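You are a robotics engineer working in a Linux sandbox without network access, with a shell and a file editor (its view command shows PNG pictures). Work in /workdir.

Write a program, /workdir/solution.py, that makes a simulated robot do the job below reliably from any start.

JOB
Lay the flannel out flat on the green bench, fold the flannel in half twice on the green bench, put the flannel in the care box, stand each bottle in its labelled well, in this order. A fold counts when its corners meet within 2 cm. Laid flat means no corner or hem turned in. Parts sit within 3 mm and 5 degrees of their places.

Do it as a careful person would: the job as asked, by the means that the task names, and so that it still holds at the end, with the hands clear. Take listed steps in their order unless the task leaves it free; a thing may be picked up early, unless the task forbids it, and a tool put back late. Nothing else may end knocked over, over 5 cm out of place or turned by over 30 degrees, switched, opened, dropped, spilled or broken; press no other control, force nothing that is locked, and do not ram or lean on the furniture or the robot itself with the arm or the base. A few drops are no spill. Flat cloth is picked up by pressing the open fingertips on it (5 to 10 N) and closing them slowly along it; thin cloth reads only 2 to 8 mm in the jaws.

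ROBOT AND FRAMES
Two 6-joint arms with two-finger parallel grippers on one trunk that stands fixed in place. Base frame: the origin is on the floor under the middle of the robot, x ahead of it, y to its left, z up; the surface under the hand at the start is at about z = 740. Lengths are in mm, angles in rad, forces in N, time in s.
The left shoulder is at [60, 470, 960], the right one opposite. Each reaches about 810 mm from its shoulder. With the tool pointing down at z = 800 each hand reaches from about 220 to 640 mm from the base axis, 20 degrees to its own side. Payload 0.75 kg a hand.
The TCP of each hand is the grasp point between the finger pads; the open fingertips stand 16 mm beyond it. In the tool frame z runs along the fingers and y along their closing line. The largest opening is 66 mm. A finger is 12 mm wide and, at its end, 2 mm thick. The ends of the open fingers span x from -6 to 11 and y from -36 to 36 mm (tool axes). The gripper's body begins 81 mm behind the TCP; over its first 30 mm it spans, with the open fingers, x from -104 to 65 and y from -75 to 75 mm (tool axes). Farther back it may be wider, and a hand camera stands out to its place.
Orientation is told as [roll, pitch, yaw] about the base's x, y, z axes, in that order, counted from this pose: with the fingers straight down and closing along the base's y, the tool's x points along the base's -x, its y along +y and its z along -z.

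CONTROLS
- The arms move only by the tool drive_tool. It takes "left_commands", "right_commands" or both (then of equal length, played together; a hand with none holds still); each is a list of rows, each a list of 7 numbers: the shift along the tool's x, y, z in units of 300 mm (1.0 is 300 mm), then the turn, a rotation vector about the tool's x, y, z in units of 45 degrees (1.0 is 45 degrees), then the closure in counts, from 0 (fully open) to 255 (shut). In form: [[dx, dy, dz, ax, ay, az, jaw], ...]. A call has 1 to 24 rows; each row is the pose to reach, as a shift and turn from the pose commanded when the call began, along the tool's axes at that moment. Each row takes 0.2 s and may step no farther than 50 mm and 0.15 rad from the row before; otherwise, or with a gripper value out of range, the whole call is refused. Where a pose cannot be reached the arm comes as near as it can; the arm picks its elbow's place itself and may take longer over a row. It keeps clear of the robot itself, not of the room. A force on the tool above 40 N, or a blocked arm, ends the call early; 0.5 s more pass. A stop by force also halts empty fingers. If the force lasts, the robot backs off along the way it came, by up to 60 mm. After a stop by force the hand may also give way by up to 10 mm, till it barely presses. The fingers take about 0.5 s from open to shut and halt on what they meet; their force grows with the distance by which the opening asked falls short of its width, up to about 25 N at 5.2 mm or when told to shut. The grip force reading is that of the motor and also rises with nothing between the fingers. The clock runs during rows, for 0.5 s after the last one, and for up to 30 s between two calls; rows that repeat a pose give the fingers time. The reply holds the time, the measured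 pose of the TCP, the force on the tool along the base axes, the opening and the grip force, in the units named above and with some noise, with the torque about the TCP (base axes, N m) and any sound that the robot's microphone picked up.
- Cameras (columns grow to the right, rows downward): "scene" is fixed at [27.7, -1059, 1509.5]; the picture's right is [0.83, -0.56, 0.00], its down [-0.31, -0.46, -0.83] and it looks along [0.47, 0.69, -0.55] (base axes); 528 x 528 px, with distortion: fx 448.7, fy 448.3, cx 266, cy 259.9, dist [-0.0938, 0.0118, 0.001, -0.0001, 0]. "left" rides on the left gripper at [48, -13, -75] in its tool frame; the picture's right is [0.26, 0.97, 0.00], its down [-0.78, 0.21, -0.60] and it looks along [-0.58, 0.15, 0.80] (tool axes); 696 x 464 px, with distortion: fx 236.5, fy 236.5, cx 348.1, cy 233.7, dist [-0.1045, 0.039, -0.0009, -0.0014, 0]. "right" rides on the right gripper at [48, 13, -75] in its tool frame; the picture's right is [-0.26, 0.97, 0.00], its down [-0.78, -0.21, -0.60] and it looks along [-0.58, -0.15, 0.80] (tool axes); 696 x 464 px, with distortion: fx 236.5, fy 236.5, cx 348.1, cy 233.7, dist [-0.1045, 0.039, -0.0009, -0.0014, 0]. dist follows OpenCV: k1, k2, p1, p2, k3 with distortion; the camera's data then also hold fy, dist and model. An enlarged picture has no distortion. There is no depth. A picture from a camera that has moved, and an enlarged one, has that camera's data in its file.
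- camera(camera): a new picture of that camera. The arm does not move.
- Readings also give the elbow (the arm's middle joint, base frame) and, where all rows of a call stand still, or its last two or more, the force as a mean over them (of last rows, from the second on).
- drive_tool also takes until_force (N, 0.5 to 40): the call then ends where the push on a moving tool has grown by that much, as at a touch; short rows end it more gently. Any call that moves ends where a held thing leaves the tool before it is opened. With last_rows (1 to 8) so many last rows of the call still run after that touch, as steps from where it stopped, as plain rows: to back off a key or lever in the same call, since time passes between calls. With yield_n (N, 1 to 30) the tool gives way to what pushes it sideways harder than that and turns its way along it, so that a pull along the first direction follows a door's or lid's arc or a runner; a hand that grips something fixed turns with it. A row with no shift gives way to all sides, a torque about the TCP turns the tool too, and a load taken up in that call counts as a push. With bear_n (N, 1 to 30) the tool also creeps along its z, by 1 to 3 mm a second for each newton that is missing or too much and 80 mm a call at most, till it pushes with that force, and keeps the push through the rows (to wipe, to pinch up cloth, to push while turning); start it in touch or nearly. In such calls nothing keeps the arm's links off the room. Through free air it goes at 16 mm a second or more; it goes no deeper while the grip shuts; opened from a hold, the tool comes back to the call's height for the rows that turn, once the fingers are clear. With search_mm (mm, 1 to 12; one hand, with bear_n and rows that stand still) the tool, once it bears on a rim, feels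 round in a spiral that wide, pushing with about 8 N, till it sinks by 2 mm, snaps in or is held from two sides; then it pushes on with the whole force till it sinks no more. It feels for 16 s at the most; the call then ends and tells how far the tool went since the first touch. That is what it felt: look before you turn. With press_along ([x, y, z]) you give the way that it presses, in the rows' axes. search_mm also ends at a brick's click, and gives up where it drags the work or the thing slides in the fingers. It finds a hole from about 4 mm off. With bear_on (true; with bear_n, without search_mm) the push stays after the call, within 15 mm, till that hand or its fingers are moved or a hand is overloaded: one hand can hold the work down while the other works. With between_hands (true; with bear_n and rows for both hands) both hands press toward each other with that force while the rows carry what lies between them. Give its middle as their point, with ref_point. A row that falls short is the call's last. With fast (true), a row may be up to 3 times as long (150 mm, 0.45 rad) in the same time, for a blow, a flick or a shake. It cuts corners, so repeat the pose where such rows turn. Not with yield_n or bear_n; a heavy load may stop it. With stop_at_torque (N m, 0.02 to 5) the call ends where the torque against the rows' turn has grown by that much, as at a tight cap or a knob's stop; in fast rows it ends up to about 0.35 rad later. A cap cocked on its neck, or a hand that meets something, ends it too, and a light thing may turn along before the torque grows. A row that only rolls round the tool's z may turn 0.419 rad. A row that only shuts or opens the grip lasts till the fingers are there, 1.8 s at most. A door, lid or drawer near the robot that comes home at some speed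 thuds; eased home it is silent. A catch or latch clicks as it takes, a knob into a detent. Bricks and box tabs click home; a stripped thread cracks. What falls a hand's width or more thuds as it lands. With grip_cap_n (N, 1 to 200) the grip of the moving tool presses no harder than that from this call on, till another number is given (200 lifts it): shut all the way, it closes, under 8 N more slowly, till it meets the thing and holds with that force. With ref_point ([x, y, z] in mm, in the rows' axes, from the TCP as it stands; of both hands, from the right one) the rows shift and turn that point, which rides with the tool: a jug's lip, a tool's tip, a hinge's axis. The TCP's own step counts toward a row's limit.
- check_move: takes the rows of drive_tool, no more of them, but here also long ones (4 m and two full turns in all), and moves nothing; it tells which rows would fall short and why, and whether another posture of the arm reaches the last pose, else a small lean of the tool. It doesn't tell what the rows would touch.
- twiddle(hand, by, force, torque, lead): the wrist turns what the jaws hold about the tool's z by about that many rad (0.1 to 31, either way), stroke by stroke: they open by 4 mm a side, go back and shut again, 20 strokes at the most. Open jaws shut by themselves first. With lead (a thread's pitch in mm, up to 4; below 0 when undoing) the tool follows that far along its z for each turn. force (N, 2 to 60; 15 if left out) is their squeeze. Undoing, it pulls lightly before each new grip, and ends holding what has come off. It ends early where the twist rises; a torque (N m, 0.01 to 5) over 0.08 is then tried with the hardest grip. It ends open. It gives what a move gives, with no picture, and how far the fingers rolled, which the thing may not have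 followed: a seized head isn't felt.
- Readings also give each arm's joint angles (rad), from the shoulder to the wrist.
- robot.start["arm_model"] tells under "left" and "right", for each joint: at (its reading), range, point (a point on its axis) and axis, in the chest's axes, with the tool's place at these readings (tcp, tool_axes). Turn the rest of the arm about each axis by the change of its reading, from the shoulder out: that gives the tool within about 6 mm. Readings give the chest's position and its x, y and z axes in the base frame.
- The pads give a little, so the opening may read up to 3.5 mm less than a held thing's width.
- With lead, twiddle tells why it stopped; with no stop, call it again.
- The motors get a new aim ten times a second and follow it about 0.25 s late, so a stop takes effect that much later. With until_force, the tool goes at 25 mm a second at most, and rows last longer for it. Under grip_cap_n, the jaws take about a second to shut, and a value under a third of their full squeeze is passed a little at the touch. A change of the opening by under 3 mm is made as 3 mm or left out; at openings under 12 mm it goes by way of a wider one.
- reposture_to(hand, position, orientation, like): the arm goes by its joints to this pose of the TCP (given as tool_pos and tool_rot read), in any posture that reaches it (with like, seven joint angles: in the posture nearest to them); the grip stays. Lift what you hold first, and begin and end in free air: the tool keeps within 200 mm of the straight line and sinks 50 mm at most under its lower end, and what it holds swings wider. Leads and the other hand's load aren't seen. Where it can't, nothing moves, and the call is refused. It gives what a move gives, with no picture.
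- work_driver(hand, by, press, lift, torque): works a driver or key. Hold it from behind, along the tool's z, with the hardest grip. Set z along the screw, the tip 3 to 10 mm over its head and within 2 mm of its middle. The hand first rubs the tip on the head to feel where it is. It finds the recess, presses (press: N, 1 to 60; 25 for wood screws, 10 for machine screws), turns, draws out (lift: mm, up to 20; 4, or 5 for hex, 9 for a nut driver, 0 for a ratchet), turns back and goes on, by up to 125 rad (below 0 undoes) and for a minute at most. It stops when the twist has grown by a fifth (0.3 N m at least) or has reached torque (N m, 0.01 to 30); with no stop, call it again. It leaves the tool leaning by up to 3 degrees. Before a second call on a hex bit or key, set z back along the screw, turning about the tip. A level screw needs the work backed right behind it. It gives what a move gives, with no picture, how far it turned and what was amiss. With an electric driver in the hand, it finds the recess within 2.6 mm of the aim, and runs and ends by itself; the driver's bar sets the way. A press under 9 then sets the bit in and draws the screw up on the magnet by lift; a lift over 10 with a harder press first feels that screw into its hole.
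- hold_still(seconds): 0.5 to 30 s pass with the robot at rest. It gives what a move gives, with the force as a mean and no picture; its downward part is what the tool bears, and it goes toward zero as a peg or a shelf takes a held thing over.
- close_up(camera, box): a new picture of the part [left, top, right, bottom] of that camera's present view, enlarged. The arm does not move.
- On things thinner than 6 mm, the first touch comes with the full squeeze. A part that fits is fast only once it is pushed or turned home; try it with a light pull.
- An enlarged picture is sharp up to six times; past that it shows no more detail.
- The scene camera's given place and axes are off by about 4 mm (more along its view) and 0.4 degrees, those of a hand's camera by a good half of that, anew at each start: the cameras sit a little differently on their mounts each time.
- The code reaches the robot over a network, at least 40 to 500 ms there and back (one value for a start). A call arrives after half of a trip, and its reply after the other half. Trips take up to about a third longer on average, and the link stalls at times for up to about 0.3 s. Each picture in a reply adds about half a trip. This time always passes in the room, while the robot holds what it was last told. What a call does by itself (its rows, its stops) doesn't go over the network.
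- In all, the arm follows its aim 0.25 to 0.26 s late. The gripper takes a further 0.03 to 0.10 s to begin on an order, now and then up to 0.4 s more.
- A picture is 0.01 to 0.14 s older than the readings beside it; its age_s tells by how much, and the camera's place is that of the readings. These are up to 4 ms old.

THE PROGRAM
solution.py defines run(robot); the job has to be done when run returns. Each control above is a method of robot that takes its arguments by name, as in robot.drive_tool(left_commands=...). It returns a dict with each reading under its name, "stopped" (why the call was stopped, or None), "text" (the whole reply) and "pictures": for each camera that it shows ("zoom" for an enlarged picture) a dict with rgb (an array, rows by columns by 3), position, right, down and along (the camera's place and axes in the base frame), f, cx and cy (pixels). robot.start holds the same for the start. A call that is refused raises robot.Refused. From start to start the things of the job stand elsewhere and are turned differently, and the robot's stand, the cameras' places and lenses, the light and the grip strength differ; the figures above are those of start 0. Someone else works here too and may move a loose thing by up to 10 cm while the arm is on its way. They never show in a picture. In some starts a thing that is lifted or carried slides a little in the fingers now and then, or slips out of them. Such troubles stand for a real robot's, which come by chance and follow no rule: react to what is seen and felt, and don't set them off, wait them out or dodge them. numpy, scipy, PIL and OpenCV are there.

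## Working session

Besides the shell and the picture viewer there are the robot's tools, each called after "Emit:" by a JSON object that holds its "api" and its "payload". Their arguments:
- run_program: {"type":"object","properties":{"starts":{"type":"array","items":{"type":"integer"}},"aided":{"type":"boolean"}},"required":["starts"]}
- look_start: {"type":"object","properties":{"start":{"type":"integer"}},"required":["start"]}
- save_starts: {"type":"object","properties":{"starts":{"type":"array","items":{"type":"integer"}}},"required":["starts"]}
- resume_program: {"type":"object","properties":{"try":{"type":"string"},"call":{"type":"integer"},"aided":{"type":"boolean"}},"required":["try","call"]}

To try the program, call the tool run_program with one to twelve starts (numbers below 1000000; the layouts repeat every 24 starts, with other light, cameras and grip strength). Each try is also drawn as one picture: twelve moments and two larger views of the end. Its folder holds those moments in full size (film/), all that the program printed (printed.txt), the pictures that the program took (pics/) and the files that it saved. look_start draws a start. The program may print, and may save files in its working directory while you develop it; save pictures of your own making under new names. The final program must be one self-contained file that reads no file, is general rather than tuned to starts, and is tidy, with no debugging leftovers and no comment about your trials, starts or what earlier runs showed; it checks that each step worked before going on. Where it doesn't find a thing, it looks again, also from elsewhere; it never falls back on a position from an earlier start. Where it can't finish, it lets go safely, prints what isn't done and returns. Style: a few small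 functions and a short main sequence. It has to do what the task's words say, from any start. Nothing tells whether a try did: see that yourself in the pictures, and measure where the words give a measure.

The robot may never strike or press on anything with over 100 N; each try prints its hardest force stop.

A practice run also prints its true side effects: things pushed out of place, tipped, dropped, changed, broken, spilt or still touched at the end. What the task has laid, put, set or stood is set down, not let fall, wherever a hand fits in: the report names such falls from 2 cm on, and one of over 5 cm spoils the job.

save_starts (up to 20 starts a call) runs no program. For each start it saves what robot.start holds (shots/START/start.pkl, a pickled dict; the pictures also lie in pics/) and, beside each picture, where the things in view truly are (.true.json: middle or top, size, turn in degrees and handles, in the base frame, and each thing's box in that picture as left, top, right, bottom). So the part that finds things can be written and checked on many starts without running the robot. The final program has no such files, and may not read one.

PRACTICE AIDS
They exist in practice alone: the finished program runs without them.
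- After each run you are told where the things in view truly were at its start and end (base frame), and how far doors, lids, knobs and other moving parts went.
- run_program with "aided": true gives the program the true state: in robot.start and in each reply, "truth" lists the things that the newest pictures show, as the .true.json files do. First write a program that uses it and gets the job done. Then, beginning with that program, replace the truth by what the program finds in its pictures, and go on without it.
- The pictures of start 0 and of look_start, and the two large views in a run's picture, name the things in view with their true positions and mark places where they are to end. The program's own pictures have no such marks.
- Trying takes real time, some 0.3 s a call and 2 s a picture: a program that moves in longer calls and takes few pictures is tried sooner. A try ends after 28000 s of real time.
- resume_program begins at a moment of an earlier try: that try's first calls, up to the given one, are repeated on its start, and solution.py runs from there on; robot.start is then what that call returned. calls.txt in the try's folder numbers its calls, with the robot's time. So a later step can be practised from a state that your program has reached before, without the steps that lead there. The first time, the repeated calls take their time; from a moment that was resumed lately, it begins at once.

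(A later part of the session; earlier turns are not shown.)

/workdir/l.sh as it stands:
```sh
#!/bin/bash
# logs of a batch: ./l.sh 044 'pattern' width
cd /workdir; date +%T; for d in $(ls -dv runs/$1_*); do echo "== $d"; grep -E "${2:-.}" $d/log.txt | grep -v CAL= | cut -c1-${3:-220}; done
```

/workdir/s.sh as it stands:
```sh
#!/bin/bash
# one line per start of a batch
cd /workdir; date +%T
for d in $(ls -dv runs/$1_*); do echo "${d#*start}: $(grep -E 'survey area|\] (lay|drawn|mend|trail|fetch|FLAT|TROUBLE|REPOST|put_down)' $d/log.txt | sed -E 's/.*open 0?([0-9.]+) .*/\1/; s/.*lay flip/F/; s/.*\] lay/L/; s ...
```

```bash
cd /workdir; ./s.sh 110; ./l.sh 110 'TROUBLE|neat|\] gap |unpressed|AWAY|BOTTLES|STOP' 135 | sed -E 's/ r=[0-9]+//; s/; the commanded.*//'
```

```text
03:57:13
96: .17 L .47 L .98 .98 ! p ! .27 L .61 L .48 L .95 m .96 m m .97 .97 
97: .28 L .52 L .99 .99 ! p t .23 L .48 L .65 L .97 .97 
98: .24 L .5 L .99 m m 1.0 1.0 ! p t .27 L .41 f .5 L .94 m .95 m m .96 .96 ! p ! .28 L .25 f .26 L .65 L .95 .95 ! p ! .28 L .35 L .76 L .75 L .8 L 
99: .24 L .48 L .93 m m m .98 m .98 F .83 m .84 L .97 m .98 .98 
100: .24 f .27 L .57 L .99 .99 ! ! ! ! ! 
101: .28 f .38 L .57 L .95 m m m .96 F .86 m .86 L .96 m .97 m m .98 F .87 m .88 L .99 m m m .99 .99 ! p t .23 L .45 L .32 L .5 L .66 L .54 L .87 L .91 L .94 m m .94 F .78 m .78 L 
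102: .23 f .4 L .55 L .99 .99 
103: .26 f .3 L .47 L .97 m m .99 .99 ! p ! p t .25 L .36 L .32 L .83 L .95 m .97 .97 ! p ! .27 L .25 f .25 L ! p t .2 L .29 L .47 L .88 L 
104: .24 f .29 L .44 L .73 L .44 L .8 L .8 L .84 L .92 L .96 m m .97 .97 ! p ! .26 L ! p .25 L .28 f .3 L .57 L .56 L .96 m .96 .96 d F .84 L .95 m m .97 .97 
105: .25 f .3 L .44 f .48 L .96 m .98 .98 
106: .24 f .26 L .42 L .44 L .48 L .49 L .72 L .45 L .89 m m m m m m .91 m m m .91 L .98 .98 
107: .22 f .25 L .81 L .96 .96 
03:57:13
== runs/110_start96
[139 t=201] STOP stopped in row 21 (left hand): the held thing left the tool
[183 t=279] neat [ 7.1 11.4  0. ] [6.2 7.1 4.5 2.6] [4, 12, 15, 16, 18, 20]
[193 t=298] unpressed [ 2.  1. 13.  2.] [4, 12, 14, 17, 18, 21]
[200 t=308] gap 19 left true 19 2d 18 z [2, 1, 8, 2] [[-4, -5], [-8, -6], [6, 4], [4, 7]]
[200 t=308] TROUBLE the corners of the folded flannel do not meet
[208 t=317] TROUBLE the flannel is not to be seen
[381 t=633] neat [6.3 5.2 0. ] [6.3 3.4 3.7 1.7] [4, 5, 7, 9, 11, 12]
[391 t=653] unpressed [10.  1.  6.  9.] [5, 5, 6, 9, 11, 12]
[398 t=663] gap 6 left true 11 2d 8 z [9, 1, 5, 8] [[-4, 0], [3, -4], [-1, 1], [1, 3]]
[431 t=720] neat [6.9 9.7 0. ] [0.3 3.6 6.9 4.5] [3, 6, 7, 8, 9, 13]
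[434 t=724] gap 11 right true 13 2d 10 z [14, 5, 11, 13] [[-5, -4], [4, 0], [1, 2], [-1, 2]]
[434 t=724] AWAY [3, 6, 7, 8, 9, 13]
[568 t=841] BOTTLES
== runs/110_start97
[209 t=340] neat [2.4 5.9 0. ] [-1.4 -0.2  2.4 -0.4] [2, 6, 7, 10, 13, 13]
[219 t=360] unpressed [5. 2. 1. 6.] [2, 6, 7, 9, 12, 13]
[226 t=372] gap 14 left true 11 2d 10 z [5, 2, 1, 6] [[2, 2], [-4, 1], [-2, 2], [4, -5]]
[260 t=436] neat [ 19.4  11.7 165. ] [-5.6  2.8  5.7 19.4] [2, 8, 9, 35, 35, 35]
[260 t=436] TROUBLE the flannel is not folded evenly
[422 t=757] neat [5.2 7.2 0. ] [-0.5 -2.6  5.2  1.5] [4, 8, 9, 9, 11, 11]
[432 t=778] unpressed [ 5. 13.  6.  6.] [3, 8, 9, 9, 10, 11]
[439 t=789] gap 11 left true 10 2d 10 z [4, 9, 6, 4] [[0, 1], [-2, -2], [0, 5], [2, -5]]
[477 t=857] neat [ 7.5 10.2  0. ] [-4.5  0.7  3.2  7.5] [1, 6, 6, 12, 13, 13]
[480 t=860] gap 17 right true 13 2d 13 z [7, 15, 11, 8] [[2, 1], [-4, -7], [0, 5], [2, 0]]
[480 t=860] AWAY [1, 6, 6, 12, 13, 13]
[576 t=953] BOTTLES
== runs/110_start98
[204 t=360] neat [12.5 19.9  0. ] [12.5  4.   0.9  3.9] [6, 6, 14, 14, 17, 18]
[218 t=387] unpressed [2. 1. 5. 1.] [5, 6, 16, 17, 18, 20]
[225 t=399] gap 6 left true 21 2d 21 z [2, 1, 4, 1] [[6, -4], [10, -1], [-10, 1], [-6, 5]]
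[261 t=470] neat [20.2 18.1  0. ] [-8.   5.4 20.2  3.9] [5, 7, 17, 19, 19, 23]
[261 t=470] TROUBLE the flannel is not folded evenly
[271 t=486] STOP stopped in row 14 (right hand): the held thing left the tool
[454 t=857] neat [11.4 15.6  0. ] [ 2.  11.4  6.4  3.6] [7, 8, 9, 20, 22, 27]
[464 t=879] unpressed [ 3. 11. 10.  5.] [7, 8, 9, 18, 20, 24]
[471 t=892] gap 22 left true 24 2d 24 z [3, 9, 7, 5] [[1, -3], [-3, -4], [2, 15], [-1, -9]]
[471 t=892] TROUBLE the corners of the folded flannel do not meet
[479 t=903] TROUBLE the flannel is not to be seen
[658 t=1256] neat [11.9 16.6  5. ] [ 3.7 11.9  8.2  2.7] [4, 8, 10, 11, 17, 18]
[668 t=1279] unpressed [1. 5. 3. 1.] [5, 7, 10, 12, 16, 17]
[675 t=1292] gap 19 left true 17 2d 17 z [1, 5, 2, 1] [[4, 1], [-2, -6], [-4, 11], [0, -5]]
[675 t=1292] TROUBLE the corners of the folded flannel do not meet
[683 t=1302] TROUBLE the flannel is not to be seen
[706 t=1341] STOP stopped in row 19 (right hand): the held thing left the tool
[997 t=1818] BOTTLES
== runs/110_start99
[305 t=540] neat [3.4 8.5 0. ] [2.8 1.7 3.4 0.9] [5, 5, 7, 8, 9, 9]
[317 t=564] unpressed [10.  1.  2.  3.] [5, 6, 8, 9, 10, 10]
[324 t=576] gap 7 left true 9 2d 9 z [9, 1, 2, 3] [[-2, 0], [2, 0], [0, -4], [-1, 5]]
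[363 t=645] neat [ 9.8 10.8  0. ] [-3.8  2.8  9.8  2.3] [3, 7, 7, 13, 14, 16]
[366 t=649] gap 13 right true 16 2d 11 z [17, 5, 7, 10] [[-5, -6], [3, 2], [3, 0], [-1, 4]]
[366 t=649] AWAY [3, 7, 7, 13, 14, 16]
[520 t=813] BOTTLES
== runs/110_start100
[233 t=424] neat [7.8 7.5 0. ] [0.3 7.8 3.7 4.3] [6, 12, 14, 18, 18, 24]
[247 t=453] unpressed [ 2.  1. 10.  1.] [5, 12, 15, 18, 20, 24]
[254 t=466] gap 11 left true 26 2d 26 z [2, 1, 6, 1] [[-2, -12], [0, -8], [0, 5], [0, 14]]
[286 t=538] neat [ 6.6 11.1  0. ] [1.2 4.4 2.8 6.6] [7, 7, 19, 20, 20, 22]
[289 t=543] gap 13 right true 22 2d 14 z [7, 5, 25, 24] [[-3, -6], [-1, 0], [1, 0], [2, 7]]
[289 t=543] AWAY [7, 7, 19, 20, 20, 22]
[317 t=581] STOP stopped in row 6 (right hand): the held thing left the tool
[317 t=581] TROUBLE stopped in row 6 (right hand): the held thing left the tool
[346 t=617] TROUBLE the oil bottle is no longer where it was
[375 t=653] TROUBLE the oil bottle is no longer where it was
[404 t=690] TROUBLE the oil bottle is no longer where it was
[487 t=794] TROUBLE not every bottle is seen standing in its well
== runs/110_start101
[442 t=911] neat [4.8 5.3 0. ] [ 0.2  4.8  2.9 -1.5] [2, 12, 13, 15, 17, 19]
[456 t=940] unpressed [13.  3.  1. 20.] [2, 12, 13, 13, 18, 20]
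[467 t=958] gap 16 left true 14 2d 14 z [10, 3, 1, 10] [[-2, 6], [-2, 0], [-2, 0], [4, -6]]
[499 t=1028] neat [ 7.4  9.8 55. ] [-3.6  0.   1.2  7.4] [2, 10, 12, 19, 19, 21]
[502 t=1032] gap 25 right true 21 2d 21 z [16, 7, 5, 14] [[-2, 7], [0, 3], [0, 3], [2, -14]]
[502 t=1032] TROUBLE the corners of the folded flannel do not meet
[517 t=1056] STOP stopped in row 5 (right hand): the force on the tool passed its limit at 40 N (the readings are from after the
[995 t=2011] BOTTLES
== runs/110_start102
[204 t=352] neat [ 3.1  6.1 92. ] [-2.8  3.1  0.7 -1.8] [4, 6, 6, 9, 9, 12]
[215 t=374] unpressed [5. 3. 1. 6.] [4, 6, 6, 10, 10, 13]
[222 t=386] gap 11 left true 14 2d 13 z [5, 3, 2, 6] [[7, 3], [-2, -2], [-6, 0], [2, -1]]
[254 t=452] neat [ 5.5 10.3  0. ] [-3.9  1.4 -0.   5.5] [4, 7, 8, 11, 13, 16]
[257 t=456] gap 11 right true 16 2d 15 z [10, 7, 5, 11] [[8, 4], [-4, -2], [-6, -2], [2, -2]]
[257 t=456] AWAY [4, 7, 8, 11, 13, 16]
[401 t=606] BOTTLES
== runs/110_start103
[237 t=431] neat [1.1 6.  0. ] [ 1.1  0.5 -0.1 -0.1] [6, 10, 11, 29, 36, 38]
[247 t=454] unpressed [35.  3.  4.  8.] [5, 7, 8, 29, 35, 36]
[254 t=466] gap 15 left true 25 2d 15 z [21, 1, 1, 5] [[0, -8], [4, 6], [0, 4], [-4, -2]]
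[285 t=529] neat [ 7.8 10.8  0. ] [-9.5  4.2  7.8  2.2] [3, 7, 9, 17, 22, 23]
[288 t=533] gap 23 right true 23 2d 16 z [22, 5, 6, 9] [[-4, -10], [5, 4], [2, 4], [-3, 2]]
[288 t=533] TROUBLE the corners of the folded flannel do not meet
[303 t=565] STOP stopped in row 4 (right hand): the held thing left the tool
[303 t=565] TROUBLE stopped in row 4 (right hand): the held thing left the tool
[518 t=1009] neat [ 6.  6. 43.] [-0.4  6.  -1.   2.2] [9, 15, 16, 19, 22, 22]
[533 t=1037] unpressed [21.  7.  8. 10.] [8, 12, 16, 19, 20, 21]
[540 t=1049] gap 21 left true 20 2d 20 z [18, 6, 8, 9] [[0, -7], [2, 6], [-6, 9], [5, -8]]
[540 t=1049] TROUBLE the corners of the folded flannel do not meet
[548 t=1059] TROUBLE the flannel is not to be seen
[641 t=1254] STOP stopped in row 18 (left hand): the held thing left the tool
[641 t=1254] TROUBLE stopped in row 18 (left hand): the held thing left the tool
[884 t=1672] BOTTLES
== runs/110_start104
[437 t=710] neat [  7.7  10.7 133. ] [2.4 3.3 4.8 7.7] [8, 12, 15, 18, 19, 25]
[451 t=733] unpressed [ 1.  4.  6. 15.] [7, 13, 15, 18, 18, 21]
[458 t=743] gap 24 left true 22 2d 21 z [1, 4, 7, 13] [[-2, 0], [-5, -5], [3, 13], [4, -8]]
[458 t=743] TROUBLE the corners of the folded flannel do not meet
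[466 t=752] TROUBLE the flannel is not to be seen
[495 t=789] STOP stopped in row 8 (left hand): the held thing left the tool
[495 t=789] TROUBLE stopped in row 8 (left hand): the held thing left the tool
[785 t=1313] neat [4.8 6.7 0. ] [2.8 4.8 3.4 3.6] [2, 5, 17, 19, 19, 21]
[796 t=1334] unpressed [18.  1.  2. 16.] [2, 5, 19, 20, 20, 22]
[803 t=1344] gap 13 left true 21 2d 17 z [14, 1, 2, 13] [[2, 5], [-4, -7], [-4, -5], [6, 7]]
[837 t=1402] neat [ 6.5 10.7  0. ] [-3.2  5.7  4.9  6.5] [2, 4, 14, 15, 16, 17]
[840 t=1405] gap 8 right true 17 2d 6 z [21, 5, 7, 21] [[0, 0], [-2, -2], [-1, 0], [3, 2]]
[840 t=1405] AWAY [2, 4, 14, 15, 16, 17]
[939 t=1487] BOTTLES
== runs/110_start105
[261 t=414] neat [3.8 6.2 0. ] [ 0.2  3.8  1.3 -2. ] [3, 6, 7, 7, 8, 9]
[271 t=434] unpressed [7. 3. 2. 8.] [2, 6, 7, 7, 7, 8]
[278 t=445] gap 10 left true 8 2d 8 z [7, 3, 1, 8] [[2, 4], [-1, 0], [0, 0], [-2, -3]]
[313 t=507] neat [4.6 9.9 0. ] [-3.9  1.8  1.9  4.6] [2, 5, 7, 10, 10, 11]
[316 t=510] gap 12 right true 11 2d 10 z [11, 6, 5, 12] [[1, 4], [0, 2], [0, 0], [0, -6]]
[316 t=510] AWAY [2, 5, 7, 10, 10, 11]
[479 t=652] BOTTLES
== runs/110_start106
[475 t=981] neat [ 4.9 12.1  0. ] [4.9 0.1 2.3 2.4] [6, 9, 11, 12, 17, 19]
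[490 t=1011] unpressed [ 1. 10. 16. 16.] [5, 9, 9, 10, 16, 17]
[497 t=1024] gap 8 left true 15 2d 8 z [1, 8, 13, 13] [[4, 1], [2, -2], [-2, 3], [-4, -1]]
[532 t=1095] neat [ 8.3 10.5  0. ] [-4.7  1.6  8.3  2.4] [7, 7, 10, 11, 16, 20]
[535 t=1099] gap 16 right true 20 2d 8 z [5, 15, 20, 23] [[2, 2], [3, 0], [-2, 2], [-4, -4]]
[535 t=1099] AWAY [7, 7, 10, 11, 16, 20]
[676 t=1275] BOTTLES
== runs/110_start107
[212 t=332] neat [6.4 6.1 0. ] [1.7 2.8 6.4 0.1] [9, 10, 14, 20, 21, 23]
[222 t=353] unpressed [ 2.  3. 21.  1.] [9, 9, 11, 19, 21, 22]
[229 t=365] gap 13 left true 18 2d 12 z [2, 3, 17, 2] [[-2, -4], [7, 2], [-4, -3], [-1, 5]]
[260 t=427] neat [10.5  9.9  0. ] [ 0.2  3.5 10.5  1.6] [6, 8, 8, 12, 13, 18]
[263 t=430] gap 13 right true 18 2d 15 z [8, 8, 18, 9] [[0, -2], [6, 4], [-6, -5], [-2, 4]]
[263 t=430] AWAY [6, 8, 8, 12, 13, 18]
[369 t=532] BOTTLES
```

```bash
cd /workdir && wc -l src/*.py && cat src/core.py
```

```text
  246 src/bottles.py
  509 src/cloth.py
  554 src/core.py
  133 src/dbg.py
  275 src/fold.py
   29 src/main.py
 1746 total
"""Lay the flannel flat, fold it twice, put it in the care box and stand the bottles in their wells."""
import copy
import math

import cv2
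import numpy as np
from scipy.optimize import least_squares
from scipy.spatial.transform import Rotation

# The robot (mm, rad).
HANDS = ("left", "right")
SIDE = {"left": 1, "right": -1}
OTHER = {"left": "right", "right": "left"}
SHOULDER = {hand: np.array([60.0, 470.0 * SIDE[hand], 960.0]) for hand in HANDS}
UPPER_ARM, FOREARM, HAND_LENGTH, TIP, OPEN = 305.9, 300.0, 199.7, 16.0, 66.0
WRIST_REACH, LOWEST_RISE, LEAST_BEND = 566.0, 0.38, 0.15
HAND_BALLS = np.array([[0, 0, -22, 22], [0, 0, -65, 40], [0, 48, -120, 36], [0, -48, -120, 36], [48, 0, -100, 22],
                       [-50, 0, -135, 36], [-100, 0, -125, 38], [0, 0, -165, 42]], float)
FINGER_BALLS = np.array([[0, 38, -12, 12], [0, -38, -12, 12], [0, 45, -50, 18], [0, -45, -50, 18]], float)
FINGERS_DOWN = np.diag([-1.0, 1.0, -1.0])
AHEAD, LEFT, UP = np.eye(3)
STILL = np.zeros(3)

# The things (mm); places on the box count from the middle of its compartment.
TOP = 740.0
BENCH_HALF = np.array([297.0, 547.0])
BENCH_COLOUR = np.array([85.0, 115.0, 85.0])
GLARE = 245  # a red this bright is overexposed
BOX_CORNERS = np.array([[108.0, 109, 0], [-108, 109, 0], [-108, -161, 0], [108, -161, 0]])
BOX_HEIGHT, STRIP, WELLS = 32.0, 26.0, -130.5  # the heights of its walls and of the strip with the wells, and the strip's y
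BOTTLES = {"oil": (14.0, 90.0, 1.05), "polish": (18.0, 102.0, 1.8)}  # radius, height, red over green
SIZE = np.array([292.0, 313.0])  # the flannel's sides
CLOTH = 300.0  # and about their mean
ALONG = 90.0  # how far from the fold the strip's end is taken
NEAR = 290.0  # the nearest x at which the hands have room to work
HEMS = {False: {0, 3}, True: {1, 2}}  # the numbers of the corners of the near and of the far hem
MEET, MARGIN = 20.0, 3.0  # how far apart the stack's corners may lie, and how much of that is kept in hand
ROUNDS, ATTEMPTS = 40, 5


class Trouble(Exception):
    """A step has not worked."""


# ---------------------------------------------------------------- geometry

def vec(*parts):
    return np.array(parts, float)


def norm(v):
    return np.linalg.norm(v, axis=-1)


def unit(v):
    return v / np.maximum(norm(v), 1e-9)[..., None]


def level(v):
    return unit(v * [1, 1, 0])


def at_height(point, height):
    return vec(point[0], point[1], TOP + height)


def turn(rotvec):
    return Rotation.from_rotvec(rotvec).as_matrix()


def turn_between(old, new):
    return Rotation.from_matrix(new @ old.T).as_rotvec()


def bearing(v):
    return math.atan2(v[1], v[0])


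def toward(angle):
    return vec(math.cos(angle), math.sin(angle), 0)


def facing(yaw, tilt=0.0):
    """Tool axes with the fingers leaning by tilt toward yaw; they close along a level line."""
    return turn(UP * yaw) @ turn(vec(0, -tilt, 0)) @ FINGERS_DOWN


def tilt_of(axes):
    return math.acos(min(-axes[2, 2], 1))


def arm_slopes(to_wrist):
    """The angles at which the upper arm and the forearm rise."""
    span, slope = min(norm(to_wrist), UPPER_ARM + FOREARM - 1), math.atan2(to_wrist[2], norm(to_wrist[:2]))
    return (slope + math.acos((UPPER_ARM ** 2 + span ** 2 - FOREARM ** 2) / (2 * UPPER_ARM * span)),
            slope - math.acos((FOREARM ** 2 + span ** 2 - UPPER_ARM ** 2) / (2 * FOREARM * span)))


def overreach(hand, tip, axes):
    """By about how many mm the arm is too short for this pose, if the wrist is to stay bent downward."""
    to_wrist = tip - (HAND_LENGTH + TIP) * axes[:, 2] - SHOULDER[hand]
    upper, fore = arm_slopes(to_wrist)
    bend = fore - math.atan2(axes[2, 2], axes[:, 2] @ level(to_wrist))
    return max(norm(to_wrist) - WRIST_REACH, 250 * (LOWEST_RISE - upper), 150 * (LEAST_BEND - bend), 0)


def reaches(hand, tip, axes):
    return overreach(hand, tip, axes) == 0


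def reaching(hand, tip, spin=0.0, tilt=0.0):
    """A pose with the fingertips at tip, leaning no more than the arm's length asks for."""
    yaw = bearing(tip - SHOULDER[hand]) + spin
    return tip, min((facing(yaw, t) for t in np.arange(tilt, 1.5, 0.02)), key=lambda axes: overreach(hand, tip, axes))


def leaned(hand, tip, axes):
    """The pose, with its fingers swung away from the shoulder as far as the arm's length asks for."""
    about = np.cross(level(tip - SHOULDER[hand]), UP)
    options = turn(np.outer(np.arange(0, 1.4, 0.02), about)) @ axes
    return tip, min(options, key=lambda option: overreach(hand, tip, option))


def joint_lines(hand, tcp, axes):
    """Direction of, and a point on, each joint's axis with the tool at this pose."""
    shoulder, wrist = SHOULDER[hand], tcp - HAND_LENGTH * axes[:, 2]
    ahead = toward(bearing(wrist - shoulder))
    across = np.cross(UP, ahead)
    slope = arm_slopes(wrist - shoulder)[0]
    elbow = shoulder + UPPER_ARM * (ahead * math.cos(slope) + UP * math.sin(slope))
    forearm = unit(wrist - elbow)
    bend = unit(np.cross(forearm, axes[:, 2]))
    bend *= 1 if bend @ across >= 0 else -1
    return (np.array([UP, across, across, forearm, bend, axes[:, 2]]),
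            np.array([shoulder, shoulder, elbow, wrist, wrist, wrist]))


def balls(hand, tip, axes):
    """Middles and radii of balls that cover the hand and the forearm."""
    elbow, wrist = joint_lines(hand, tip - TIP * axes[:, 2], axes)[1][2:4]
    return (np.vstack([tip + HAND_BALLS[:, :3] @ axes.T, np.linspace(wrist, elbow, 5)]),
            np.r_[HAND_BALLS[:, 3], [42] * 5])


def room_between(one, other):
    return (norm(one[0][:, None] - other[0]) - one[1][:, None] - other[1]).min()


def true_pose(lines, tcp, axes, error):
    """Where the tool is, given its read pose and the offsets of the joints (0-5) and stand (6-11)."""
    directions, points = lines
    turns = turn(np.vstack([error[9:12], directions * error[:6, None]]))
    for rotation, point in zip(turns[::-1], [*points[::-1], points[0]]):
        tcp, axes = point + rotation @ (tcp - point), rotation @ axes
    return tcp + error[6:9], axes


# ---------------------------------------------------------------- pictures

class View:
    """A picture, with its colours scaled to the bench's green, and its camera."""

    def __init__(self, picture, gain):
        self.position = vec(*picture["position"])
        self.axes = np.array([picture["right"], picture["down"], picture["along"]], float)
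        self.focal = vec(picture["f"], picture.get("fy", picture["f"]))
        self.centre = vec(picture["cx"], picture["cy"])
        self.dist = vec(*picture.get("dist", [0] * 5))
        self.rgb = rgb = cv2.GaussianBlur(picture["rgb"].astype(np.float32), (0, 0), 0.7)
        if gain is None:
            ahead = self.from_above(grid(vec(520, -70), (200, 420), 10))
            gain = BENCH_COLOUR / np.median(ahead[ahead.min(-1) > 20], 0)
        green = is_green(rgb * gain) & (rgb[..., 1] > 35)
        self.gain = BENCH_COLOUR / np.median(rgb[green], 0) if green.mean() > 0.03 else gain
        self.rgb = rgb * self.gain.astype(np.float32)
        self.rgb[..., 0] = np.where(rgb[..., 0] > GLARE, self.rgb.max(-1), self.rgb[..., 0])

    def moved(self, rotation, position):
        view = copy.copy(self)
        view.axes, view.position = self.axes @ rotation.T, position
        return view

    def project(self, points):
        local = (points - self.position) @ self.axes.T
        depth = np.maximum(local[..., 2], 1e-3)
        x, y = local[..., 0] / depth, local[..., 1] / depth
        k1, k2, p1, p2, k3 = self.dist
        r2 = np.minimum(x * x + y * y, 6)
        radial = 1 + r2 * (k1 + r2 * (k2 + r2 * k3))
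        bent = np.stack([x * radial + 2 * p1 * x * y + p2 * (r2 + 2 * x * x),
                         y * radial + 2 * p2 * x * y + p1 * (r2 + 2 * y * y)], -1)
        return np.clip(self.centre + self.focal * bent, -1e4, 1e4)

    def rays(self, pixels):
        bent = ((pixels - self.centre) / self.focal).reshape(-1, 1, 2)
        flat = cv2.undistortPointsIter(bent, np.eye(3), self.dist, None, None, (3, 30, 1e-7))
        return unit(np.c_[flat[:, 0], np.ones(len(flat))] @ self.axes)

    def colours(self, pixels):
        """Colours at a 2-D array of pixels; black outside the picture."""
        return cv2.remap(self.rgb, pixels.astype(np.float32), None, cv2.INTER_LINEAR)

    def from_above(self, points):
        return self.colours(self.project(points))


def is_green(rgb):
    return (rgb[..., 1] > 1.15 * np.maximum(rgb[..., 0], rgb[..., 2])) & (rgb[..., 1] > 22)


def is_blue(rgb):
    return (rgb[..., 2] > 1.12 * rgb[..., 0]) & (rgb[..., 2] > 0.95 * rgb[..., 1]) & (rgb[..., 2] > 12)


def is_warm(rgb):
    return (rgb[..., 0] > 0.92 * rgb[..., 1]) & (rgb[..., 0] > 1.15 * rgb[..., 2]) & (rgb[..., 1] > 30)


def is_orange(rgb, gain):
    glaring = (rgb[..., 0] > GLARE * gain[0]) & (rgb[..., 1] > 1.3 * rgb[..., 2])
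    return glaring | (rgb[..., 0] > 1.16 * rgb[..., 1]) & (rgb[..., 0] > 1.6 * rgb[..., 2]) & (rgb[..., 0] > 30)


def disc(radius):
    return cv2.getStructuringElement(cv2.MORPH_ELLIPSE, (2 * radius + 1, 2 * radius + 1))


def opened(mask, radius):
    """The mask without what is too narrow for a disc of this radius."""
    return cv2.morphologyEx(mask.astype(np.uint8), cv2.MORPH_OPEN, disc(radius)) > 0


def largest_part(mask):
    parts = cv2.connectedComponents(mask.astype(np.uint8))[1]
    return mask & (parts == np.bincount(parts[mask], minlength=1).argmax())


def grid(middle, half, step, height=0.0):
    """Points of a level plane, as rows along x and columns along y."""
    xs, ys = (np.arange(-h, h + step / 2, step) for h in np.broadcast_to(half, 2))
    return np.stack(np.meshgrid(middle[0] + xs, middle[1] + ys, [TOP + height], indexing="ij"), -1)[:, :, 0]


# ---------------------------------------------------------------- the robot

class Rig:
    """The robot and what is known of its errors. A pose is the fingertips' place and the tool's axes."""

    def __init__(self, robot):
        self.robot, self.reading = robot, robot.start
        self.gap = {hand: OPEN if robot.start[hand + "_finger_gap"] > 12 else 0.0 for hand in HANDS}
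        self.error = {"left": np.zeros(18), "right": np.zeros(18), "scene": np.zeros(6)}
        self.gain = dict.fromkeys(self.error)
        self.scene = self.picture("scene")
        self.bench = self.box = None
        self.held = self.gripped = None  # a held bottle's foot in the tool's axes, and those axes while it stood upright

    def read(self, hand):
        axes = Rotation.from_euler("xyz", self.reading[hand + "_tool_rot"]).as_matrix() @ FINGERS_DOWN
        return vec(*self.reading[hand + "_tool_pos"]), axes

    def corrected(self, hand, tcp, axes):
        tcp, axes = true_pose(joint_lines(hand, tcp, axes), tcp, axes, self.error[hand])
        return tcp + TIP * axes[:, 2], axes

    def pose(self, hand):
        return self.corrected(hand, *self.read(hand))

    def tip(self, hand):
        return self.pose(hand)[0]

    def as_read(self, hand, tip, axes):
        """The reading at which the fingertips truly have this pose."""
        tcp, read_axes = tip - TIP * axes[:, 2], axes
        for _ in range(3):
            got_tip, got_axes = self.corrected(hand, tcp, read_axes)
            tcp, read_axes = tcp + tip - got_tip, axes @ got_axes.T @ read_axes
        return tcp, read_axes

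    def drive(self, shifts, may_stop=False, **options):
        """One call. shifts: for each hand, rows of (shift, turn, gap) in the base's axes."""
        commands = {}
        for hand, rows in shifts.items():
            axes = self.read(hand)[1]
            commands[hand + "_commands"] = [
                np.r_[shift @ axes / 300, rotvec @ axes / (math.pi / 4), 255 * (1 - gap / OPEN)].tolist()
                for shift, rotvec, gap in rows]
            self.gap[hand] = rows[-1][2]
        try:
            self.reading = self.robot.drive_tool(**commands, **options)
        except self.robot.Refused as refusal:
            raise Trouble(f"a move was refused: {refusal}") from None
        if self.reading["stopped"] and not may_stop:
            raise Trouble(self.reading["stopped"])
        return self.reading["stopped"]

    def move(self, paths, step=42.0, ease=1, **options):
        """Takes each hand through its list of poses, the hands keeping in step.

        Speed changes are spread over ease rows; five rows keep a hanging cloth from swinging."""
        poses = {hand: [self.read(hand)] for hand in paths}
        for k in range(max(map(len, paths.values()))):
            legs = {}
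            for hand, path in paths.items():
                (tcp, axes), goal = poses[hand][-1], self.as_read(hand, *path[min(k, len(path) - 1)])
                legs[hand] = tcp, axes, goal[0] - tcp, turn_between(axes, goal[1])
            count = max(math.ceil(max(norm(leg[2]) / step, norm(leg[3]) / 0.12, 1)) for leg in legs.values())
            for hand, (tcp, axes, shift, rotvec) in legs.items():
                poses[hand] += [(tcp + shift * f, turn(rotvec * f) @ axes) for f in np.arange(1, count + 1) / count]
        total = len(poses[hand]) - 1
        size = math.ceil(total / math.ceil(total / (25 - ease)))
        for first in range(0, total, size):
            shifts = {}
            for hand, path in poses.items():
                tcp, axes = path[first]
                rows = np.array([np.r_[p - tcp, turn_between(axes, a)] for p, a in path[first:first + size + 1]])
                rows = np.pad(rows, ((ease - 1, ease - 1), (0, 0)), "edge")
                rows = [rows[k:k + ease].mean(0) for k in range(1, len(rows) - ease + 1)]
                shifts[hand] = [(row[:3], row[3:], self.gap[hand]) for row in rows]
            if self.drive(shifts, **options):
                return True
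        return False

    def play(self, stations, **options):
        """One call with a row for each of these stations, which give the hands' poses."""
        shifts = {}
        for hand in stations[0]:
            tcp, axes = self.read(hand)
            goals = [self.as_read(hand, *station[hand]) for station in stations]
            shifts[hand] = [(goal[0] - tcp, turn_between(axes, goal[1]), self.gap[hand]) for goal in goals]
        self.drive(shifts, **options)

    def settle(self, goals, within=1.5, angle=0.012):
        """Brings the hands to these poses, making up for the sag and friction of the joints, unless one stands on something."""
        for _ in range(5):
            off = {hand: [goal] for hand, goal in goals.items()
                   if norm(goal[0] - self.tip(hand)) > within or norm(turn_between(self.pose(hand)[1], goal[1])) > angle}
            if not off or any(self.reading[hand + "_ft_force"][2] > 13 for hand in off):
                break
            self.move(off)

    def unwind(self, hand):
        """Turns a wrist that has flipped over back to its usual posture; the hand must be empty and in free air."""
        joints = self.reading[hand + "_joint angles"]
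        if abs(joints[4]) > 1.9 or joints[5] < 0 or abs(joints[6]) > 2.9:
            way = toward(-SIDE[hand] * np.clip(joints[0], -0.8, 0.8))
            tcp, axes = self.as_read(hand, *reaching(hand, SHOULDER[hand] + 350 * way + 80 * UP))
            try:
                self.reading = self.robot.reposture_to(
                    hand=hand, position=tcp.tolist(), like=[*joints[:4], 0.0, 1.5, 0.0],
                    orientation=Rotation.from_matrix(axes @ FINGERS_DOWN).as_euler("xyz").tolist())
            except self.robot.Refused as refusal:
                raise Trouble(f"the {hand} wrist cannot be turned back: {refusal}") from None

    def grip(self, hands, gap):
        self.drive({hand: [(STILL, STILL, gap)] * 2 for hand in hands})

    def opening(self, hand):
        return self.reading[hand + "_finger_gap"]

    def bear(self, shifts, force, **options):
        """Plays these rows with the hands pressing down."""
        down = unit(sum(-UP @ self.read(hand)[1] for hand in shifts))
        return self.drive(shifts, may_stop=True, bear_n=force, press_along=down.tolist(), **options)

    def picture(self, camera, box=None):
        if box is None:
            picture = self.robot.camera(camera=camera)["pictures"][camera]
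        else:
            picture = self.robot.close_up(camera=camera, box=[int(b) for b in box])["pictures"]["zoom"]
        view = View(picture, self.gain[camera])
        view.camera, self.gain[camera] = camera, view.gain
        if camera in HANDS:
            view.tool = self.read(camera)
            view.lines = joint_lines(camera, *view.tool)
        return view

    def look(self, camera, box=None):
        return placed(self.picture(camera, box), self.error[camera])

    def look_close(self, hand, points):
        """A hand's enlarged picture of the part of its view that holds these points."""
        whole = self.look(hand)
        pixels = np.clip(whole.project(points), 0, whole.rgb.shape[1::-1])
        return self.look(hand, [*pixels.min(0), *pixels.max(0)]) if np.ptp(pixels, axis=0).min() > 40 else whole

    def enlarged(self, point, radius):
        """The scene camera's picture of a ball, without corrections."""
        half = np.clip(radius * self.scene.focal[0] / norm(point - self.scene.position), 44, 260)
        middle = np.clip(self.scene.project(point), half, np.array(self.scene.rgb.shape[1::-1]) - 1 - half)
        return self.picture("scene", [*(middle - half), *(middle + half)])

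    def look_at(self, point, radius):
        return placed(self.enlarged(point, radius), self.error["scene"])


def placed(view, error):
    """The view with its camera where it truly is; a hand's error ends with that of its camera's mount."""
    if view.camera == "scene":
        return view.moved(turn(error[:3]), view.position + error[3:6])
    tcp, axes = view.tool
    true_tcp, true_axes = true_pose(view.lines, tcp, axes, error)
    return view.moved(true_axes @ turn(error[15:18]) @ axes.T,
                      true_tcp + true_axes @ ((view.position - tcp) @ axes + error[12:15]))


# ---------------------------------------------------------------- the bench, the box and the calibration

def on_box(box, points):
    """Base-frame places of points given on the box, whose place is (x, y, yaw)."""
    return at_height(box, 0) + points @ turn(UP * box[2]).T


def off_box(box, points):
    """How far these points lie outside the box's outline."""
    local = ((points - at_height(box, 0)) @ turn(UP * box[2]))[..., :2]
    return np.maximum(local - BOX_CORNERS[0, :2], BOX_CORNERS[2, :2] - local).max(-1)


def borders(bench, box, eye):
    """Points along the borders of the green as seen from eye, the way to the green, and which are the box's."""
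    points, normals, of_box = [], [], []
    signs = np.array([[1, 1], [1, -1], [-1, -1], [-1, 1]])
    for corners, boxed in ((np.c_[bench + signs * BENCH_HALF, [TOP] * 4], False), (on_box(box, BOX_CORNERS), True)):
        for a, b in zip(corners, np.roll(corners, -1, 0)):
            normal = unit(np.cross(b - a, UP))
            line = a + np.outer(np.linspace(0.05, 0.95, 16 if boxed else 36), b - a)
            points.append(line + UP * BOX_HEIGHT * (boxed and (eye - a) @ normal < 0))
            normals += [normal] * len(line)
            of_box += [boxed] * len(line)
    return np.vstack(points), np.array(normals), np.array(of_box)


def find_borders(view, points, normals, of_box, window):
    """Looks across each expected border for the step into green: its pixel, its normal, whether it shows."""
    pixels = view.project(points)
    along = unit(view.project(points + np.cross(normals, UP)) - pixels)
    across = np.c_[along[:, 1], -along[:, 0]]
    across *= np.sign(((view.project(points + normals) - pixels) * across).sum(1))[:, None]
    steps = np.arange(-window - 3, window + 3.1, 0.5)
    rgb = view.colours(pixels[:, None] + across[:, None] * steps[:, None])
    greenness = np.maximum(rgb[..., 1] - np.maximum(rgb[..., 0], rgb[..., 2]), -12)
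    slope = greenness[:, 7:-5] - greenness[:, 5:-7]
    other = np.where(of_box[:, None], is_blue(rgb), is_warm(rgb))
    likely = is_green(rgb)[:, 11:-1] & (other[:, 1:-11] | other[:, 3:-9])
    slope_at = slope * cv2.dilate(likely.astype(np.uint8), np.ones((1, 7)))
    best = np.clip(slope_at.argmax(1), 1, slope.shape[1] - 2)
    before, peak, after = (slope[np.arange(len(best)), best + k] for k in (-1, 0, 1))
    fraction = np.clip(0.5 * (before - after) / (before - 2 * peak + after - 1e-6), -1, 1)
    shows = (slope_at.max(1) > 4) & (best == slope_at.argmax(1)) & ((points - view.position) @ view.axes[2] > 30)
    shows &= (pixels > 8).all(1) & (pixels < np.array(view.rgb.shape[1::-1]) - 8).all(1)
    return pixels + across * (steps[best + 6] + 0.5 * fraction)[:, None], across, shows


def fit_borders(views, model, guess, spread, windows):
    """Finds the values at which model(view, values) = (placed view, border points...) fits the pictures."""
    values = guess
    for window in windows:
        seen = []
        for view in views:
            camera, outline = model(view, values)
            seen.append(find_borders(camera, *outline, window))

        def misfit(trial):
            parts = []
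            for view, (pixels, across, shows) in zip(views, seen):
                camera, outline = model(view, trial)
                parts.append(((camera.project(outline[0][shows]) - pixels[shows]) * across[shows]).sum(1))
            return np.concatenate([*parts, (trial - guess) / spread * max(window / 4, 2)])

        fit = least_squares(misfit, values, x_scale=spread, loss="soft_l1", f_scale=window / 6, max_nfev=6)
        values = fit.x
    rest = np.abs(fit.fun[:-len(guess)])
    return values, np.median(rest) if len(rest) > 25 else np.inf


def best_place(points, score, size):
    """The middle of the rectangle of this size (in cells) that holds the greatest score."""
    total = cv2.boxFilter(score.astype(np.float32), -1, (size[1], size[0]), borderType=cv2.BORDER_CONSTANT)
    return points[np.unravel_index(total.argmax(), total.shape)], total.max()


def rough_box(view, bench):
    points = grid(bench, BENCH_HALF, 4, BOX_HEIGHT / 2)
    rgb = view.from_above(points)
    place, share = best_place(points, 1.0 * (is_blue(rgb) & (rgb[..., 2] > 1.25 * rgb[..., 0])) - is_green(rgb), (54, 54))
    if share < 0.15:
        raise Trouble("the care box is not to be seen")
    return vec(place[0], place[1], 0)


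def find_bench(rig):
    """Finds the bench and the box, and with them where the scene camera truly is."""
    view = rig.picture("scene")
    points = grid(vec(550, 0), (500, 1000), 4)
    rgb = view.from_above(points)
    place, share = best_place(points, 1.0 * is_green(rgb) - (is_warm(rgb) & (rgb[..., 1] > 70)), (148, 273))
    if share < 0.25:
        raise Trouble("the green bench is not to be seen")
    views = [rig.enlarged(place + vec(0, y, 0), 400) for y in (-290, 290)]

    def model(view, values):
        return placed(view, values), borders(values[6:8], values[8:], view.position)

    guess = np.r_[np.zeros(6), place[:2], rough_box(view, place)]
    spread = vec(*[0.007] * 3, *[4] * 3, *[30] * 4, 0.1)
    values, rest = fit_borders(views, model, guess, spread, (20, 12, 6, 4, 3))
    if rest > 0.8:
        raise Trouble("the borders of the bench do not fit the picture")
    rig.error["scene"], rig.bench, rig.box = values[:6], values[6:8], values[8:]


def parked(rig, hand, choice=0):
    """A drawn-back pose in which the arm hides least, or next to least, of the bench from the scene camera."""
    eye = rig.scene.position
    sights = unit(grid(vec(480, -70), (220, 450), 55).reshape(-1, 3) - eye)
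    poses = [(SHOULDER[hand] + 250 * toward(-SIDE[hand] * yaw) + vec(0, 0, 60), facing(-SIDE[hand] * yaw, 0.2))
             for yaw in (0.0, 0.5, -0.5, 1.0, -1.0, -1.4)]

    def hidden(pose):
        wrist = joint_lines(hand, *pose)[1][3]
        parts = np.linspace(wrist, pose[0], 4) - eye
        return (norm(np.cross(sights[:, None], parts)).min(1) < 110).sum()

    return sorted(poses, key=hidden)[choice]


def park(rig, hands=HANDS, choice=0):
    """Lifts the hands clear of the things on the bench and draws them back."""
    paths = {}
    for hand in hands:
        tip, axes = rig.pose(hand)
        paths[hand] = [(tip + max(TOP + 150 - tip[2], 0) * unit(UP - 0.5 * axes[:, 2]), axes), parked(rig, hand, choice)]
    rig.move(paths)


def calibrate(rig, hand):
    """Shows the hand's camera the bench from several postures and works out the arm's errors."""
    views = []
    for yaw, reach, height, tilt, spin in ((0.1, 300, 330, 0.1, 0.0), (0.2, 400, 240, 0.0, 1.4),
                                           (0.55, 420, 170, 0.1, 0.9), (0.8, 620, 210, 0.65, 0.0),
                                           (0.8, 430, 190, 0.1, -0.7), (0.5, 380, 280, 0.0, -1.4),
                                           (0.3, 560, 200, 0.5, -0.3), (0.7, 270, 340, 0.7, 0.0)):
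        tip = at_height(SHOULDER[hand] + reach * toward(-SIDE[hand] * yaw), height)
        rig.move({hand: [reaching(hand, tip, -SIDE[hand] * spin, tilt)]})
        rig.grip([hand], OPEN)
        views.append(rig.picture(hand))
    park(rig, [hand])
    outlines = {id(view): borders(rig.bench, rig.box, view.position) for view in views}
    spread = np.repeat([0.04, 0.05, 6, 0.005, 2.5, 0.005], 3)
    rig.error[hand], rest = fit_borders(views, lambda view, values: (placed(view, values), outlines[id(view)]),
                                        np.zeros(18), spread, (30, 18, 10, 6, 4, 3))
    if rest > 0.8:
        raise Trouble(f"the {hand} hand's pictures do not fit the bench")
```

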